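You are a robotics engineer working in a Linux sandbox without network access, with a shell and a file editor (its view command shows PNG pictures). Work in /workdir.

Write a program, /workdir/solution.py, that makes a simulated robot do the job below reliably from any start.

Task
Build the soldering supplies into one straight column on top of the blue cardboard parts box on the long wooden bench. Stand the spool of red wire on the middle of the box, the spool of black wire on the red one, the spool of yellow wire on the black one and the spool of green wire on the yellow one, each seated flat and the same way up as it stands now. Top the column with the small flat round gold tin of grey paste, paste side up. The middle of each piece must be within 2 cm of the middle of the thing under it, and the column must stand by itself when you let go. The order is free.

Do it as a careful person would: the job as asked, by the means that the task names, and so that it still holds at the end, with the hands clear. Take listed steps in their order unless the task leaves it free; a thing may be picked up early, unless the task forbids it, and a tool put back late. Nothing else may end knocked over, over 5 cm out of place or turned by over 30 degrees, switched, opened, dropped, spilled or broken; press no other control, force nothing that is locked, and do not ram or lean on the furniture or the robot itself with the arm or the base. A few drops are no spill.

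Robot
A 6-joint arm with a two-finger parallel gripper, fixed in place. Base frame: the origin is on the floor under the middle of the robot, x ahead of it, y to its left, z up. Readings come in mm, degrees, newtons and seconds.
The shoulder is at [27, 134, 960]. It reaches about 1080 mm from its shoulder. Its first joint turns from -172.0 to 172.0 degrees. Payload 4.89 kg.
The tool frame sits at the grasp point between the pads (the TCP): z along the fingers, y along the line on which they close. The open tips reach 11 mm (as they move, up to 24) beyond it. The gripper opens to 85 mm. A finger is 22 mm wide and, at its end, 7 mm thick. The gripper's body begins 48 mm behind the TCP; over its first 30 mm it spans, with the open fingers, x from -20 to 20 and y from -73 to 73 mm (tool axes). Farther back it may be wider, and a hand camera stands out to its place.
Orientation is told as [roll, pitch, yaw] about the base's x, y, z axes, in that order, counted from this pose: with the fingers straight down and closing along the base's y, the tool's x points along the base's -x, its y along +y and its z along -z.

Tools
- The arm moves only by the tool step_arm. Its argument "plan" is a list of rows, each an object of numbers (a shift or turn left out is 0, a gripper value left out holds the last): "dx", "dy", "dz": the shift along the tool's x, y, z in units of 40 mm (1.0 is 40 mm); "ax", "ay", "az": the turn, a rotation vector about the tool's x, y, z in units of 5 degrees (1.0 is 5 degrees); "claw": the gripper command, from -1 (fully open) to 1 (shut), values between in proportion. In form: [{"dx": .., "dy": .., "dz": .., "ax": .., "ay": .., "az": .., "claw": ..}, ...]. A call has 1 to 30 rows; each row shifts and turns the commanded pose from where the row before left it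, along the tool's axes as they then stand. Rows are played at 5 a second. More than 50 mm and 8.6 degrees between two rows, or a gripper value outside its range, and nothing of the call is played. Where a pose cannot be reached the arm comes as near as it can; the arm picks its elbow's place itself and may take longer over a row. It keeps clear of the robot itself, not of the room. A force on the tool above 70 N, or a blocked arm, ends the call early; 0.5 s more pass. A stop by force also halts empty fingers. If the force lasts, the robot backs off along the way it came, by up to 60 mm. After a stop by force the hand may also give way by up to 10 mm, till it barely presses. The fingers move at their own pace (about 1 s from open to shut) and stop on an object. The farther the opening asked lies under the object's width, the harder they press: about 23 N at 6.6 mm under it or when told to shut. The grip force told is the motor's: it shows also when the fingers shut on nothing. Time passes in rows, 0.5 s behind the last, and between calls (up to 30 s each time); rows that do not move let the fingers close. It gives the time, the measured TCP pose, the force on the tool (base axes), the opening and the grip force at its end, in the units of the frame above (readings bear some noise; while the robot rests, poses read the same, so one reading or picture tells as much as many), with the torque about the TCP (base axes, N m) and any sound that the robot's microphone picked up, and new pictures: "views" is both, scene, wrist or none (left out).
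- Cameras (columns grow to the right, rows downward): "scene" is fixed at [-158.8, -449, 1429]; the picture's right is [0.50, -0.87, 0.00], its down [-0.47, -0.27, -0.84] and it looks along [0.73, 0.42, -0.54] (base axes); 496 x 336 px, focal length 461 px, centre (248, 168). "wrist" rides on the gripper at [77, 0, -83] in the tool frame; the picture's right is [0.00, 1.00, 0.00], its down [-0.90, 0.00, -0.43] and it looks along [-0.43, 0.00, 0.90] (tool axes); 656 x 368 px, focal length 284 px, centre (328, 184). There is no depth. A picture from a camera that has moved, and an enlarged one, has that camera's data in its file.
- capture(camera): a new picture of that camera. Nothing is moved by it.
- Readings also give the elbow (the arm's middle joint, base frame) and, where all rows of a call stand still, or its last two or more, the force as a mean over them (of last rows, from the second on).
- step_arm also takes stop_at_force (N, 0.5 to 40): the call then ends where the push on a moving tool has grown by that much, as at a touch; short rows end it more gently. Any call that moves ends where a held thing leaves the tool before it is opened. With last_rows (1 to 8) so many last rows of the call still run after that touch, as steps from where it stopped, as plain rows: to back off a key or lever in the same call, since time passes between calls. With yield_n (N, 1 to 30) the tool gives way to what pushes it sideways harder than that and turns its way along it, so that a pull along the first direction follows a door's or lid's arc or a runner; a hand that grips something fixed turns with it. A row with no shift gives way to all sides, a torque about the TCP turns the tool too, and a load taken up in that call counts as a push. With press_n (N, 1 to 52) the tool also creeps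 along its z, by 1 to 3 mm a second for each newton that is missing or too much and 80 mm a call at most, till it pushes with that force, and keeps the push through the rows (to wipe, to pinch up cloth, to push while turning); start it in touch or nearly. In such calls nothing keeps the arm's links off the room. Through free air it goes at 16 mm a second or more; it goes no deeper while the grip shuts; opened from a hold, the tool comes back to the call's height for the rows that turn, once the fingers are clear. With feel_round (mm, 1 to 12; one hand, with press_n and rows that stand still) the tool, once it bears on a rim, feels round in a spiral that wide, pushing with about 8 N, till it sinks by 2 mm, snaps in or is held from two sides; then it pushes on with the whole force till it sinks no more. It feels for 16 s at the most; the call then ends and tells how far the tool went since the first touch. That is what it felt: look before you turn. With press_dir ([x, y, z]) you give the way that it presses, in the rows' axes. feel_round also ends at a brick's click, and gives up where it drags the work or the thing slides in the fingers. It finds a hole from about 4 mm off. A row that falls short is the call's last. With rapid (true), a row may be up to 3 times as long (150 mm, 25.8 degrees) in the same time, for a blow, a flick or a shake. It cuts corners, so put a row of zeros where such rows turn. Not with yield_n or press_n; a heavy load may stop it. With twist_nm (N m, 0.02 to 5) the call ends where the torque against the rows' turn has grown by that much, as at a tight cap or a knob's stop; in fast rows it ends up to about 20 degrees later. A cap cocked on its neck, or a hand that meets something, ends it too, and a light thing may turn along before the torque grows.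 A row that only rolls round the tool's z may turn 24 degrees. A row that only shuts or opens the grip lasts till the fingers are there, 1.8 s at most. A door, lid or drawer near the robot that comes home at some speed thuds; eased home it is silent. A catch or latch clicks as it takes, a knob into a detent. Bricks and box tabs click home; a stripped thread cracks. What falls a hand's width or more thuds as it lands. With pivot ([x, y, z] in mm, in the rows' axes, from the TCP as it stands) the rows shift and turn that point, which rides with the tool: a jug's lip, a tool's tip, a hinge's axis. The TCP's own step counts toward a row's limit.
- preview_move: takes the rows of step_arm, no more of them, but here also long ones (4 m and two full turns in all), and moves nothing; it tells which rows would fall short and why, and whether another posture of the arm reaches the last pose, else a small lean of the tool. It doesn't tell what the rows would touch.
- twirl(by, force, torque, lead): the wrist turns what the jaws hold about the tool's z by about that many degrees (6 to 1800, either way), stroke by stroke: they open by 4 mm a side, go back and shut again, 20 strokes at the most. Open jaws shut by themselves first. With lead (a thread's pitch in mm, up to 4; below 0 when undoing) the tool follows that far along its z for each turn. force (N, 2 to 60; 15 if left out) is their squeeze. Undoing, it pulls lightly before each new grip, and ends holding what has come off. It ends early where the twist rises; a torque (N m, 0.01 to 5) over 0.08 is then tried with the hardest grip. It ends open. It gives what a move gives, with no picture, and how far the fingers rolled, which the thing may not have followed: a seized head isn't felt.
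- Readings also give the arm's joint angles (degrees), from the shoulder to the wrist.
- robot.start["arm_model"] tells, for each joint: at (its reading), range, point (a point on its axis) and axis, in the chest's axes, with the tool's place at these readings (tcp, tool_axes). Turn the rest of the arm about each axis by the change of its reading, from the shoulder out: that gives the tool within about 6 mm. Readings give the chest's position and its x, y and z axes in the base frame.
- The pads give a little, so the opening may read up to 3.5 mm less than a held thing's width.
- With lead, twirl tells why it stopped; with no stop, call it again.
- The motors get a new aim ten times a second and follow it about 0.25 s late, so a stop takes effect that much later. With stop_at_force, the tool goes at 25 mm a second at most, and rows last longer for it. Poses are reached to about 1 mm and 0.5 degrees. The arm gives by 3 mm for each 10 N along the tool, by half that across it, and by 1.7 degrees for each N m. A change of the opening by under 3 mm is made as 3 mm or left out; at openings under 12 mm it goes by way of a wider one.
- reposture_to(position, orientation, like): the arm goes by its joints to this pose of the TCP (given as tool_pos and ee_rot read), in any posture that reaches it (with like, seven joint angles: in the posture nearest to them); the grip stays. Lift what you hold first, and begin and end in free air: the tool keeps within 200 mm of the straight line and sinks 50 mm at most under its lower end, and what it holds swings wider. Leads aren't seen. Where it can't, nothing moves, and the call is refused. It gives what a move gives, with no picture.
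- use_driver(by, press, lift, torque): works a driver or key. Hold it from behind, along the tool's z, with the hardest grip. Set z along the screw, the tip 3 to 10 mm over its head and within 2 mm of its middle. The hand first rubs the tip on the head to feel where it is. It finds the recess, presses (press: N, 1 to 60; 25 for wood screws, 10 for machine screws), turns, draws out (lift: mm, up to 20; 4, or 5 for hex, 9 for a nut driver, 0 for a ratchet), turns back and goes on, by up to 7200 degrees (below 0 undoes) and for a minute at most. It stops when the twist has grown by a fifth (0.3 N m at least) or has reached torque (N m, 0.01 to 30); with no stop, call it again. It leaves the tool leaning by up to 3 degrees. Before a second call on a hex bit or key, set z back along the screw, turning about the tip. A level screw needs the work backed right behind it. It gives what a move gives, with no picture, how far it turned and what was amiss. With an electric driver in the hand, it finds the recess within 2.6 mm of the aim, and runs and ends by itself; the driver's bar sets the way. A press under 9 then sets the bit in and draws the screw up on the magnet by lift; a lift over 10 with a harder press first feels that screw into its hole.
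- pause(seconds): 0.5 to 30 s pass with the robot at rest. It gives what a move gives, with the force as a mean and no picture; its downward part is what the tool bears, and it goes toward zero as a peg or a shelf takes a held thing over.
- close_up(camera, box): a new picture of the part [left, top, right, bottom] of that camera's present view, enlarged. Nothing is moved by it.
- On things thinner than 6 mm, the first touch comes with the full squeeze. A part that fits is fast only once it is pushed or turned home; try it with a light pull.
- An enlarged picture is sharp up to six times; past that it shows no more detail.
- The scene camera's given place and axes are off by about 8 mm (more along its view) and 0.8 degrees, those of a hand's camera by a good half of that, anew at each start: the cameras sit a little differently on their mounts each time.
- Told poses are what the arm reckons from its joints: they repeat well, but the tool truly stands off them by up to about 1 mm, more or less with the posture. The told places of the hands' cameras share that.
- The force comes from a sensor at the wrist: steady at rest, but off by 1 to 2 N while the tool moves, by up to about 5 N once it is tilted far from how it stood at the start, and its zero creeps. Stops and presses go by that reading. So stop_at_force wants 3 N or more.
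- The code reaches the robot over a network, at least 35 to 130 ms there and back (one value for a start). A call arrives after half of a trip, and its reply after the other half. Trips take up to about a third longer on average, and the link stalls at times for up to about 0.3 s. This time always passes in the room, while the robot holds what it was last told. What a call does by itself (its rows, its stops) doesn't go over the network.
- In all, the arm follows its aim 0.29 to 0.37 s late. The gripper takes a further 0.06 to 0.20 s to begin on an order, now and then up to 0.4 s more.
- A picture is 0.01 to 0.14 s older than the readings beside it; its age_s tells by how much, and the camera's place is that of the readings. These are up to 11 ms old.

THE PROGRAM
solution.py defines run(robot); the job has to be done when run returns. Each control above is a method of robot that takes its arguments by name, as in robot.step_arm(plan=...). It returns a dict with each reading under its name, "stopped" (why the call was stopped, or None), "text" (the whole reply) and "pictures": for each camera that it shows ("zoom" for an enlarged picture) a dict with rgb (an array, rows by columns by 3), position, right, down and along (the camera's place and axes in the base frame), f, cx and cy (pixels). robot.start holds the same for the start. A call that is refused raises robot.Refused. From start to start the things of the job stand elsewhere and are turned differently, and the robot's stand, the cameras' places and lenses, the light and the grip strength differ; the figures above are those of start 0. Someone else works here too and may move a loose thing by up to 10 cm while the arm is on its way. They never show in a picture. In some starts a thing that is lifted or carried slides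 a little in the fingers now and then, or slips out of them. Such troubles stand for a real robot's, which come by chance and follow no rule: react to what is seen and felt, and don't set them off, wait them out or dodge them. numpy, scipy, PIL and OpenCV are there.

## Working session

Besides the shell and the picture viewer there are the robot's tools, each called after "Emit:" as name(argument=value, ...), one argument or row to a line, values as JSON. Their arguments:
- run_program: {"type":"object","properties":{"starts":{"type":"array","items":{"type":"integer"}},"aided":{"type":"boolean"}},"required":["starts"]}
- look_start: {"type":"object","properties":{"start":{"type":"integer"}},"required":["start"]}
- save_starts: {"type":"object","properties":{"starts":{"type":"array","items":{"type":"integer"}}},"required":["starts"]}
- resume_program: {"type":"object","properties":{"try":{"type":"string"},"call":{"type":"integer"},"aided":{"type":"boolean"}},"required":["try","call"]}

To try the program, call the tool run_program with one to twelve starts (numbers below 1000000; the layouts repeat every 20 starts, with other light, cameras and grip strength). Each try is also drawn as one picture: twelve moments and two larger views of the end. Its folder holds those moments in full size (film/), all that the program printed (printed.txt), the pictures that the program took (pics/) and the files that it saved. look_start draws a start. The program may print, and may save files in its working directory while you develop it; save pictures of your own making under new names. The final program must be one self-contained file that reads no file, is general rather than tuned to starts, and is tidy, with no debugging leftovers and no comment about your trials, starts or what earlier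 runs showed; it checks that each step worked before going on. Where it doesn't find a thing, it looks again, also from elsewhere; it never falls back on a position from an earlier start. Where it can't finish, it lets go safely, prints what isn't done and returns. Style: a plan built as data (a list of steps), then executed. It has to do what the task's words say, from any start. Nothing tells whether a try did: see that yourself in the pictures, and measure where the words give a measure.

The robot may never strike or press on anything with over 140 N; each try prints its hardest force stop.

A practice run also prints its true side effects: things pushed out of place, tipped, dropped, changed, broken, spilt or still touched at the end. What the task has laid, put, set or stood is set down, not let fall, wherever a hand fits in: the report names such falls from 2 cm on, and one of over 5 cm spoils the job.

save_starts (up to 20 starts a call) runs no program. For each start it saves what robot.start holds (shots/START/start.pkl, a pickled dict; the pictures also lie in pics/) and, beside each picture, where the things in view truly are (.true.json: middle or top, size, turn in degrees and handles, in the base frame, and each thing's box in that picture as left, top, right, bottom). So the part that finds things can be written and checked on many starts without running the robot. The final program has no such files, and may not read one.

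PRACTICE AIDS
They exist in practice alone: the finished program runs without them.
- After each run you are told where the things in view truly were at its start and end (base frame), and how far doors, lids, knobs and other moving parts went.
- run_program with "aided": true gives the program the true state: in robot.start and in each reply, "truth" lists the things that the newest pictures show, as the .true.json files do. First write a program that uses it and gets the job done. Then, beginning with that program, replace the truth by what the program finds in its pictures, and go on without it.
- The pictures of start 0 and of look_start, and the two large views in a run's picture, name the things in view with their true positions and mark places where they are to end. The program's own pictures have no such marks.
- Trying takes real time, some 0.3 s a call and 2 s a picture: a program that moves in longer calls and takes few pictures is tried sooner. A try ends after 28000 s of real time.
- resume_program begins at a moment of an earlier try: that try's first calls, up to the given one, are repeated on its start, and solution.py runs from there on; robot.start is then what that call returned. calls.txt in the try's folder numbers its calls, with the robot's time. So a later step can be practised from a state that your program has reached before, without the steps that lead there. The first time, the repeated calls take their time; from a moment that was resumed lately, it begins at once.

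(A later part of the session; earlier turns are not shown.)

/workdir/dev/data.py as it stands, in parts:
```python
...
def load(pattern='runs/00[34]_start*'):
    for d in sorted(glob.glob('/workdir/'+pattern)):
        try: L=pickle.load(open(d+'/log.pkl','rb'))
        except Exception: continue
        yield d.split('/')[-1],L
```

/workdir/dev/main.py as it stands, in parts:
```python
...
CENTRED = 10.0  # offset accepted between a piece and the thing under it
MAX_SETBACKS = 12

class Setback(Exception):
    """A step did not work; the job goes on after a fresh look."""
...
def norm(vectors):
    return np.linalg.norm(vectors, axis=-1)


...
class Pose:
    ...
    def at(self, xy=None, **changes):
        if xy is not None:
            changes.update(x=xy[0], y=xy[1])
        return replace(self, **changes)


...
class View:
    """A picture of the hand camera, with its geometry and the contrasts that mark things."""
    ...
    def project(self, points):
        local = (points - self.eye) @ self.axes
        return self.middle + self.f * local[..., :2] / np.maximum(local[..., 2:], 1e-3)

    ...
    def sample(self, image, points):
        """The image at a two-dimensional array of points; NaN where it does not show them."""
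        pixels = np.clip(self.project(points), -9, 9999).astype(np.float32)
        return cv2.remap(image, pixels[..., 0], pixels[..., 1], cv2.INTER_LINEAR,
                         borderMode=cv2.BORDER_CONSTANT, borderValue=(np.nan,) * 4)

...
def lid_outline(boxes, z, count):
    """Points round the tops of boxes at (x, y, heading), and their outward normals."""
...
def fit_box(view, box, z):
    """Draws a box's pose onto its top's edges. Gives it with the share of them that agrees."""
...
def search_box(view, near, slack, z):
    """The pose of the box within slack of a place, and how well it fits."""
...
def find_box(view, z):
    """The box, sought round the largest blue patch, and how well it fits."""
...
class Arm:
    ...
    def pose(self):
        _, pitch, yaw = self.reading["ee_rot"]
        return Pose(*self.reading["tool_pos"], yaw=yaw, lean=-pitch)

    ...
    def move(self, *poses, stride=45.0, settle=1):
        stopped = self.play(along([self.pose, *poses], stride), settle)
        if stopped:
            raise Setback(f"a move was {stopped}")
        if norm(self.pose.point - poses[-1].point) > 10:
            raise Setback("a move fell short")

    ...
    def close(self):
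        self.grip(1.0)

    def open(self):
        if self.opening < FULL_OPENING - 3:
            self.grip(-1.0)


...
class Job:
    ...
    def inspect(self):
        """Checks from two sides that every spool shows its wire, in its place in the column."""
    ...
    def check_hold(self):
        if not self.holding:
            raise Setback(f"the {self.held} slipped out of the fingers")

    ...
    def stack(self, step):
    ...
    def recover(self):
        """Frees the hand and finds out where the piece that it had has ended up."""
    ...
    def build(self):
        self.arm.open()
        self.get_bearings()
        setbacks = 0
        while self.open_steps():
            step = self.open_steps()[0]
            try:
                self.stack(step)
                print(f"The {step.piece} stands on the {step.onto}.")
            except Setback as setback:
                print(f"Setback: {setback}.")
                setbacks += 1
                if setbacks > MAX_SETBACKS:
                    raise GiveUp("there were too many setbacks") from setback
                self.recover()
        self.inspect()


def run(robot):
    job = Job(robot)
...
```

```bash
cd /workdir && cat > dev/faults.py <<'EOF'


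# ---- development only: injected faults to exercise the recovery code
_set_down, _centre, _n = Job.set_down, Job.centre, {}
def set_down(s, name):
    k = _n[name] = _n.get(name, 0) + 1
    off = {("red spool", 1): (22, 14), ("yellow spool", 1): (-9, 10), ("tin", 1): (10, -9)}.get((name, k))
    if off:
        s.arm.move(s.arm.pose.at(s.arm.pose.xy + off))
    if (name, k) in (("black spool", 1), ("tin", 2)):
        raise Setback("injected while holding")
    if (name, k) == ("green spool", 1):
        s.arm.open(); s.arm.move(s.arm.pose.at(z=s.arm.pose.z + 15)); s.arm.close(); s.check_hold()
    _set_down(s, name)
Job.set_down = set_down
EOF
cat dev/main.py dev/faults.py dev/tail.py > solution.py
```

```text
(no output)
```

Emit:
run_program(
  starts=[41,24,50],
  aided=true,
)

```text
start 41: the program ran to its end; ended at 343 s after 218 calls; force stops 0; side effects: none; picture: runs/010_start41/film.png
truly, at the start (base frame, mm): red wire spool middle [663.0, 185.0, 800.0], turned 0.0 degrees; capacitors box middle [685.0, 13.0, 810.0], turned 89.0 degrees; black wire spool middle [654.0, -432.0, 800.0], turned -31.0 degrees; yellow wire spool middle [552.0, 309.0, 800.0], turned 41.0 degrees; green wire spool middle [516.0, -287.0, 800.0], turned -79.0 degrees; tin of solder paste middle [552.0, -438.0, 786.0], turned -95.0 degrees; blank cassette middle [830.0, -95.0, 789.0], turned -90.0 degrees; rehearsal cassette middle [850.0, -250.0, 785.0], turned -82.0 degrees; orange tape tray middle [830.0, -30.0, 788.0], turned -90.0 degrees; demo cassette middle [830.0, 35.0, 789.0], turned -90.0 degrees
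truly, at the end (base frame, mm): red wire spool middle [687.0, 22.0, 860.0], turned -24.0 degrees; capacitors box middle [685.0, 13.0, 810.0], turned 89.0 degrees; black wire spool middle [687.0, 18.0, 900.0], turned -2.0 degrees; yellow wire spool middle [689.0, 14.0, 940.0], turned 81.0 degrees; green wire spool middle [693.0, 17.0, 980.0], turned -66.0 degrees; tin of solder paste middle [689.0, 14.0, 1006.0], turned -31.0 degrees; blank cassette middle [830.0, -95.0, 789.0], turned -90.0 degrees; orange tape tray middle [830.0, -30.0, 788.0], turned -90.0 degrees; demo cassette middle [830.0, 35.0, 789.0], turned -90.0 degrees; rehearsal cassette middle [850.0, -250.0, 785.0], turned -82.0 degrees
truly, parts that move: tape recorder record key slides from 0 (shut) to 2 (open) mm: -0 at the start, -0 to -0 on the way, -0 at the end; tape recorder play key slides from 0 (shut) to 2 (open) mm: -0 at the start, -0 to -0 on the way, -0 at the end; tape recorder stop key slides from 0 (shut) to 2 (open) mm: -0 at the start, -0 to -0 on the way, -0 at the end; tape recorder forward key slides from 0 (shut) to 2 (open) mm: -0 at the start, -0 to -0 on the way, -0 at the end; tape recorder rewind key slides from 0 (shut) to 2 (open) mm: -0 at the start, -0 to -0 on the way, -0 at the end; master fader slides from 0 (shut) to 60 (open) mm: 0 at the start, 0 to 0 on the way, 0 at the end; monitor amplifier power switch slides from 0 (shut) to 12 (open) mm: 0 at the start, 0 to 0 on the way, 0 at the end; tone fader slides from 0 (shut) to 60 (open) mm: 0 at the start, 0 to 0 on the way, 0 at the end
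Setback: the red spool is not seated on the middle of the box.
Setback: a move was stopped in row 3: the held thing left the tool; the commanded pose is now the measured one.
Setback: injected while holding.
The black spool stands on the red spool.
Setback: a move was stopped in row 5: the held thing left the tool; the commanded pose is now the measured one.
Setback: the yellow spool is not seated on the middle of the black spool.
The yellow spool stands on the black spool.
Setback: the green spool slipped out of the fingers.
Setback: a move was stopped in row 5: the held thing left the tool; the commanded pose is now the measured one.
Setback: a move was stopped in row 7: the held thing left the tool; the commanded pose is now the measured one.
Setback: the tin is not seated on the middle of the green spool.
Setback: injected while holding.
The tin stands on the green spool.
The column is built and checked.

start 24: the program ran to its end; ended at 353 s after 230 calls; force stops 0; side effects: none; picture: runs/010_start24/film.png
truly, at the start (base frame, mm): red wire spool middle [648.0, 43.0, 800.0], turned 12.0 degrees; capacitors box middle [504.0, -49.0, 810.0], turned -97.0 degrees; black wire spool middle [591.0, -181.0, 800.0], turned 14.0 degrees; yellow wire spool middle [667.0, 197.0, 800.0], turned 20.0 degrees; green wire spool middle [631.0, -320.0, 800.0], turned -78.0 degrees; tin of solder paste middle [581.0, -485.0, 786.0], turned -124.0 degrees
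truly, at the end (base frame, mm): red wire spool middle [506.0, -49.0, 860.0], turned 12.0 degrees; capacitors box middle [504.0, -49.0, 810.0], turned -97.0 degrees; black wire spool middle [507.0, -51.0, 900.0], turned 12.0 degrees; yellow wire spool middle [505.0, -51.0, 940.0], turned 30.0 degrees; green wire spool middle [506.0, -50.0, 980.0], turned -59.0 degrees; tin of solder paste middle [506.0, -51.0, 1006.0], turned -45.0 degrees
truly, parts that move: rack mains switch slides from 0 (shut) to 12 (open) mm: 0 at the start, 0 to 0 on the way, 0 at the end; monitor amplifier power switch slides from 0 (shut) to 12 (open) mm: 0 at the start, 0 to 0 on the way, 0 at the end; tape recorder record key slides from 0 (shut) to 2 (open) mm: -0 at the start, -0 to -0 on the way, -0 at the end; tape recorder play key slides from 0 (shut) to 2 (open) mm: -0 at the start, -0 to -0 on the way, -0 at the end; master fader slides from 0 (shut) to 60 (open) mm: 0 at the start, 0 to 0 on the way, 0 at the end; turntable pitch fader slides from 0 (shut) to 50 (open) mm: 25 at the start, 25 to 25 on the way, 25 at the end
Setback: the red spool is not seated on the middle of the box.
The red spool stands on the box.
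Setback: injected while holding.
The black spool stands on the red spool.
Setback: the yellow spool is not seated on the middle of the black spool.
The yellow spool stands on the black spool.
Setback: a move was stopped in row 6: the held thing left the tool; the commanded pose is now the measured one.
Setback: the green spool slipped out of the fingers.
The green spool stands on the yellow spool.
Setback: a move was stopped in row 8: the held thing left the tool; the commanded pose is now the measured one.
Setback: the tin is not seated on the middle of the green spool.
Setback: injected while holding.
The tin stands on the green spool.
The column is built and checked.

start 50: the program ran to its end; ended at 294 s after 187 calls; force stops 0; side effects: none; picture: runs/010_start50/film.png
truly, at the start (base frame, mm): red wire spool middle [746.0, 182.0, 800.0], turned -47.0 degrees; capacitors box middle [684.0, -83.0, 810.0], turned -20.0 degrees; black wire spool middle [741.0, -341.0, 800.0], turned 155.0 degrees; yellow wire spool middle [733.0, 369.0, 800.0], turned 55.0 degrees; green wire spool middle [572.0, -406.0, 800.0], turned -20.0 degrees; tin of solder paste middle [786.0, -553.0, 786.0], turned 33.0 degrees
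truly, at the end (base frame, mm): red wire spool middle [684.0, -86.0, 860.0], turned -43.0 degrees; capacitors box middle [684.0, -83.0, 810.0], turned -20.0 degrees; black wire spool middle [685.0, -86.0, 900.0], turned 156.0 degrees; yellow wire spool middle [685.0, -85.0, 940.0], turned 70.0 degrees; green wire spool middle [684.0, -88.0, 980.0], turned -18.0 degrees; tin of solder paste middle [680.0, -88.0, 1006.0], turned 67.0 degrees; blank cassette middle [880.0, -95.0, 789.0], turned -90.0 degrees
truly, parts that move: tape recorder record key slides from 0 (shut) to 2 (open) mm: -0 at the start, -0 to -0 on the way, -0 at the end; tape recorder play key slides from 0 (shut) to 2 (open) mm: -0 at the start, -0 to -0 on the way, -0 at the end; tape recorder rewind key slides from 0 (shut) to 2 (open) mm: -0 at the start, -0 to -0 on the way, -0 at the end; master fader slides from 0 (shut) to 60 (open) mm: 0 at the start, 0 to 0 on the way, 0 at the end; tape recorder stop key slides from 0 (shut) to 2 (open) mm: -0 at the start, -0 to -0 on the way, -0 at the end; tape recorder forward key slides from 0 (shut) to 2 (open) mm: -0 at the start, -0 to -0 on the way, -0 at the end; tone fader slides from 0 (shut) to 60 (open) mm: 0 at the start, 0 to 0 on the way, 0 at the end; disc tray slides from 0 (shut) to 145 (open) mm: 0 at the start, 0 to 0 on the way, 0 at the end
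Setback: the red spool is not seated on the middle of the box.
The red spool stands on the box.
Setback: injected while holding.
The black spool stands on the red spool.
Setback: the yellow spool is not seated on the middle of the black spool.
The yellow spool stands on the black spool.
Setback: the green spool slipped out of the fingers.
Setback: the tin is not seated on the middle of the green spool.
Setback: injected while holding.
The tin stands on the green spool.
The column is built and checked.
```

```bash
cd /workdir && python3 - <<'EOF'
s=open('dev/main.py').read()
def rep(a,b,n=1):
    global s
    assert s.count(a)==n,(s.count(a),a)
    s=s.replace(a,b)
rep('''                self.stack(step)
                print(f"The {step.piece} stands on the {step.onto}.")
''','''                self.stack(step)
''')
rep('''                self.recover()
        self.inspect()
''','''                self.recover()
            if step.piece in self.world.column:
                print(f"The {step.piece} stands on the {step.onto}.")
        self.inspect()
''')
rep('MAX_SETBACKS = 12','MAX_SETBACKS = 20')
rep('raise Setback(f"a move was {stopped}")','raise Setback(f"a move was {stopped.split(\';\')[0]}")')
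open('dev/main.py','w').write(s)
EOF
sed -n 1,70p dev/main.py; sed -n 618,830p dev/main.py
```

```text
"""Builds a column of four wire spools and a tin of solder paste on the blue parts box.

Everything is found with the hand camera, whose mount is calibrated on the spools.
Lengths are in mm and headings in degrees, in the base frame, unless noted.
"""
from contextlib import suppress
from dataclasses import dataclass, field, replace

import cv2
import numpy as np
from scipy.optimize import least_squares, linear_sum_assignment
from scipy.spatial.transform import Rotation

# ---------------------------------------------------------------- the plan and the things


@dataclass(frozen=True)
class Step:
    piece: str
    onto: str


PLAN = [
    Step("red spool", onto="box"),
    Step("black spool", onto="red spool"),
    Step("yellow spool", onto="black spool"),
    Step("green spool", onto="yellow spool"),
    Step("tin", onto="green spool"),
]


@dataclass(frozen=True)
class Shape:
    """A round piece. Its face is the disc on top by which the camera knows it."""
    radius: float
    height: float
    face_radius: float
    face_height: float
    tip_gap: float  # from its foot up to the fingertips that hold it


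SPOOL = Shape(radius=30.0, height=40.0, face_radius=30.1, face_height=40.0, tip_gap=5.0)
TIN = Shape(radius=23.0, height=13.0, face_radius=20.1, face_height=12.0, tip_gap=2.0)
WIRE_RADIUS, FLANGE = 25.0, 3.0
BOX_HALF, BOX_HEIGHT = np.array([65.0, 75.0]), 60.0

# Each wire's tint as log(red / green) and log(blue / green), measured against white.
WIRES = {
    "red spool": (0.82, -0.10),
    "black spool": (0.10, -0.10),
    "yellow spool": (0.25, -1.03),
    "green spool": (-0.33, -0.45),
}
SHAPES = {**dict.fromkeys(WIRES, SPOOL), "tin": TIN}

ROUGH_BENCH = 780.0  # only starts the search; the height is then measured
AREA = (np.array([340.0, -900.0]), np.array([1000.0, 760.0]))
MAP_CELL = 5.0
FULL_OPENING = 85.0
CROSSING_GAP = 38.0  # under a piece brought over the column, in case it slides in the fingers
CENTRED = 10.0  # offset accepted between a piece and the thing under it
MAX_SETBACKS = 20


class Setback(Exception):
    """A step did not work; the job goes on after a fresh look."""


class GiveUp(Exception):
    """The job cannot be finished."""
    def __init__(self, robot):
        self.robot, self.arm, self.world = robot, Arm(robot), World()
        self.mount = np.zeros(6)
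        self.white = np.zeros(2)
        self.held = None  # the name of the piece in the fingers
        self.ahead = 0.0  # of its middle from the TCP, along the hand's heading
        self.hang = 0.0  # of its foot below the TCP
        self.bad_grasps = []

    # ------------------------------------------------------------ looking

    def look(self):
        return View(self.robot.capture(camera="wrist")["pictures"]["wrist"], self.mount)

    def look_from(self, pose):
        self.travel(pose, settle=2)
        return self.look()

    def tour(self, poses):
        if abs(self.arm.pose.y - poses[-1].y) < abs(self.arm.pose.y - poses[0].y):
            poses = poses[::-1]
        return [self.look_from(pose) for pose in poses]

    def sightings(self, views, shape, foot):
        """The pieces of a shape that stand at a height, each as the faces that show it."""
        z = foot + shape.face_height
        share = 0.1 if shape is SPOOL else 0.14
        faces = [face for view in views
                 for face in find_faces(view, shape, z, *AREA, 0.75, share * (view.eye[2] - z))]
        return group_faces(faces, z)

    def get_bearings(self):
        """Calibrates the camera, measures the bench's height and finds everything on it."""
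        views = self.tour(SURVEY)
        spools = self.sightings(views, SPOOL, self.world.bench)
        if sum(len(group) > 1 for group in spools) < 2:
            views += self.tour(WIDER_SURVEY)
            spools = self.sightings(views, SPOOL, self.world.bench)
        if not spools:
            raise GiveUp("no spool was found")
        self.mount, self.world.bench = calibrate(spools, self.world.bench)
        self.white = np.median([white_tint(face) for group in spools for face in group], 0)
        for view in views:
            view.set_mount(self.mount)
        self.read_bench(views)
        if self.world.box is None or len(self.world.loose) < len(SHAPES):
            views += self.tour(WIDER_SURVEY)
            self.read_bench(views)
        if self.world.box is None:
            raise GiveUp("the box was not found")
        things = [(foot[:2], SHAPES[name].radius) for name, foot in self.world.loose.items()]
        self.world.room = bare_room(views, self.world.bench, [*things, (self.world.box[:2], 80)])

    def read_bench(self, views):
        """Takes the places of the box and of the loose pieces from these views."""
        world = self.world
        box, quality = max((find_box(view, world.lid) for view in views), key=lambda fit: fit[1])
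        if quality > 0.55:
            if world.box is None:
                world.box = box
            world.move_box(box)
        known, world.loose = world.loose, {}
        for foot in (world.bench, world.lid):
            self.name_spools(self.free_standing(views, SPOOL, foot), foot)
            tins = self.free_standing(views, TIN, foot)
            if tins and "tin" not in {**world.column, **world.loose}:
                world.loose["tin"] = self.foot_of(max(tins, key=len), TIN, foot)
        world.loose = {**known, **world.loose}

    def free_standing(self, views, shape, foot):
        """Sightings that can be a piece on the bench, or on the box beside the column."""
        world, groups = self.world, []
        for group in self.sightings(views, shape, foot):
            xy = self.foot_of(group, shape, foot)[:2]
            on_box = world.box is not None and box_distance(world.box, xy) < 0
            taken = [*world.column.values(), *(other[:2] for other in world.loose.values())]
            if on_box == (foot > world.bench) and all(norm(xy - other) > 40 for other in taken):
                groups.append(group)
        return groups

    @staticmethod
    def foot_of(group, shape, foot):
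        places = [face.place(foot + shape.face_height) for face in group]
        return at_height(np.median(places, 0), foot)

    def name_spools(self, groups, foot):
        """Tells the spools apart by their wires and notes them as loose."""
        names = [name for name in WIRES if name not in {**self.world.column, **self.world.loose}]
        if not names or not groups:
            return
        costs = np.ones((len(groups), len(names)))
        for row, group in zip(costs, groups):
            top = self.foot_of(group, SPOOL, foot) + [0, 0, SPOOL.height]
            tints, shown = map(np.array, zip(*(wire_tint(face.view, top) for face in group)))
            if shown.max() > 2.5:
                clear = tints[shown >= 0.5 * shown.max()] - self.white
                row[:] = [np.median(tint_error(clear, name)) for name in names]
        for row, column in zip(*linear_sum_assignment(costs)):
            if costs[row, column] < 0.35:
                self.world.loose[names[column]] = self.foot_of(groups[row], SPOOL, foot)

    def find_again(self, view, name):
        """Updates a loose piece's place from a close view. Tells whether it was seen."""
        world, shape = self.world, SHAPES[name]
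        foot = world.loose[name]
        z = foot[2] + shape.face_height
        depth = (0.07 if shape is SPOOL else 0.16) * (view.eye[2] - z)
        faces = find_faces(view, shape, z, foot[:2] - 130, foot[:2] + 130, 0.65, depth)
        others = [other[:2] for key, other in world.loose.items() if key != name]
        if foot[2] == world.bench:
            others += world.column.values()
        for xy in sorted((face.place(z) for face in faces), key=lambda xy: norm(xy - foot[:2])):
            if any(norm(xy - other) < 25 for other in others):
                continue
            if shape is SPOOL:
                tint, shown = wire_tint(view, at_height(xy, z))
                if shown > 7 and nearest_wire(tint - self.white) != name:
                    continue
            world.loose[name] = at_height(xy, foot[2])
            return True
        return False

    def search(self, name):
        """Looks for a piece round its last place, then all over the bench."""
        world, views = self.world, []
        if name in world.loose:
            height = max(world.top + 90, world.bench + 260)
            above = Pose(*world.loose[name][:2], height, self.arm.pose.yaw)
            if self.find_again(self.look_from(self.in_reach(above)), name):
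                return
            del world.loose[name]
        for poses in (SURVEY, WIDER_SURVEY):
            views += self.tour(poses)
            self.read_bench(views)
            if name in world.loose:
                return
        raise GiveUp(f"the {name} was not found standing anywhere")

    def track_box(self, view):
        """Follows the box in a view from over it. Tells whether it was seen."""
        world = self.world
        box, quality = fit_box(view, world.box, world.lid)
        if quality < 0.45:
            box, quality = search_box(view, world.box[:2], 114, world.lid)
        if quality >= 0.35:
            world.move_box(box)
        return quality >= 0.35

    def note_top(self, view, name):
        """Tells whether the view shows this piece on the column; if centred, it joins it."""
        world, shape = self.world, SHAPES[name]
        face = face_near(view, shape, world.top_middle, world.top, 32 if world.column else 80)
        if face is None:
            return False
        middle = face.place(world.top + shape.face_height)
        if norm(middle - world.top_middle) <= CENTRED:
            world.column[name] = middle
            world.loose.pop(name, None)
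        else:
            world.loose[name] = at_height(middle, world.top)
        return True

    def check_top(self, name):
        """Finds out what tops the column now, where the named piece may just have been added."""
        world, views = self.world, []
        bearing = self.arm.bearing(world.top_middle)
        for rise, yaw in ((90, self.arm.pose.yaw), (180, bearing - 30), (120, bearing + 30)):
            above = Pose(*world.top_middle, world.top + rise, yaw)
            views.append(self.look_from(self.in_reach(above)))
            self.track_box(views[-1])
            if self.note_top(views[-1], name):
                return
        while world.column:
            name, _ = world.column.popitem()
            if any(self.note_top(view, name) for view in views):
                return

    def inspect(self):
        """Checks from two sides that every spool shows its wire, in its place in the column."""
        world = self.world
        for side in (-35, 35):
            yaw = self.arm.bearing(world.box[:2]) + side
            view = self.look_from(Pose(*(world.box[:2] - 150 * unit(yaw)), world.top + 50, yaw, 10))
            top = world.lid
            for name, middle in world.column.items():
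                top += SHAPES[name].height
                for turned in (-30, 30) if name in WIRES else ():
                    tint, _ = wire_tint(view, at_height(middle, top), turned)
                    if nearest_wire(tint - self.white) != name:
                        raise GiveUp(f"the {name} does not show in its place in the column")

    # ------------------------------------------------------------ moving

    def travel(self, pose, settle=1):
        """Takes the empty hand to a pose, over everything that stands on the bench."""
        start = self.arm.pose
        height = self.world.top + 90
        if norm(pose.xy - start.xy) < 5 and abs(pose.yaw - start.yaw) < 5:
            route = [start.at(z=max(start.z, min(pose.z, start.z + 50))), pose]
        else:
            route = [self.in_reach(start.at(z=max(start.z, min(height, start.z + 60)))),
                     self.in_reach(start.at(z=max(start.z, height))),
                     self.in_reach(pose.at(z=max(pose.z, height))), pose]
        corners = [start]
        for corner in route:
            if norm(corner.point - corners[-1].point) > 3 or corner is pose:
                corners.append(corner)
        self.arm.move(*corners[1:], settle=settle)

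    def in_reach(self, pose):
        """The pose, drawn in toward the shoulder as far as it takes to reach it."""
        inward = -5 * unit(self.arm.bearing(pose.xy))
        for _ in range(80):
```

```bash
cd /workdir && cat > dev/boxq.py <<'EOF'
import pickle,glob,sys,numpy as np,collections
sys.path.insert(0,'dev')
from main import *
R=collections.defaultdict(list)
for d in sorted(glob.glob('runs/009_*'))+sorted(glob.glob('runs/008_*')):
    T=pickle.load(open(d+'/trace.pkl','rb')); L=T['log']; lid=T['bench']+60
    views=[View(e['rep']['pictures']['wrist'],T['mount']) for e in L[:14] if e['call']=='capture']
    box,q=max((find_box(v,lid) for v in views),key=lambda f:f[1]); true=np.array(L[13]['truth']['capacitors box']['centre'][:2])
    R['survey'].append([q,norm(box[:2]-true)])
    for i,e in enumerate(L):
        if e['call']=='capture' and ('centre' in e['who'] or 'check_top' in e['who']):
            box,q=fit_box(View(e['rep']['pictures']['wrist'],T['mount']),box,lid)
            R['centre' if 'centre' in e['who'] else 'top'].append([q,norm(box[:2]-true)])
            if q<0.5: print(d,i+1,e['who'],round(q,2))
np.set_printoptions(precision=2,suppress=True)
for k,A in R.items(): A=np.array(A); print(k,len(A),np.percentile(A,[0,10,50,100],0).T)
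EOF
python3 dev/boxq.py
```

```text
runs/008_start26 54 stack>centre>look 0.0
survey 19 [[0.91 0.97 1.   1.  ]
 [0.26 0.69 1.24 2.61]]
centre 96 [[0.   0.65 0.73 0.8 ]
 [0.04 0.5  1.34 3.7 ]]
top 115 [[0.67 0.73 0.78 1.  ]
 [0.17 0.43 1.25 3.95]]
```

```bash
cd /workdir && cat > dev/b26.py <<'EOF'
import pickle,sys,numpy as np,cv2
sys.path.insert(0,'dev')
from main import *
T=pickle.load(open('runs/008_start26/trace.pkl','rb')); L=T['log']; lid=T['bench']+60
v=View(L[53]['rep']['pictures']['wrist'],T['mount'])
box=np.array([625.,-134,5]); 
for b in (box,box+[0,0,90]): print(fit_box(v,b,lid))
b,q=search_box(v,box[:2],114,lid); print(b,q)
im=v.picture['rgb'][...,::-1].copy()
(p,),(n,)=lid_outline(b,lid,24)
print((v.sample(v.blue,(p-8*n)[None])>0.2).mean())
for x in v.project(p): cv2.circle(im,tuple(int(k) for k in x),1,(0,0,255),-1)
cv2.imwrite('dev/o.png',im)
EOF
python3 dev/b26.py
```

```text
(array([ 622.07201085, -133.37705931,    5.264759  ]), np.float64(0.6770833333333334))
(array([ 632.5125505 , -137.50008073,   95.28105723]), 0.0)
[ 622.07827744 -133.37599164    5.26737057] 0.6770833333333334
0.8125
```

View /workdir/dev/o.png

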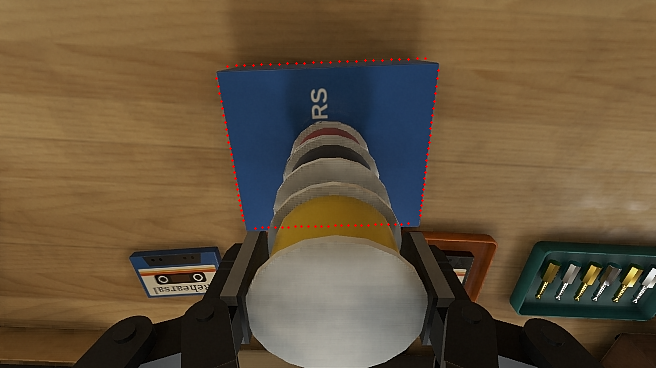

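```bash
cd /workdir && cp dev/main.py solution.py && awk 'length>100{print FNR": "length}' solution.py; grep -n -i 'truth\|open(\|pickle\|debug\|start [0-9]' solution.py; wc -l solution.py; md5sum solution.py
```

```text
547:    def open(self):
1002:        arm.open()
1029:        arm.open()
1060:        self.arm.open()
1088 solution.py
d7fc86da347cee9a213f1e52183b5fc5  solution.py
```

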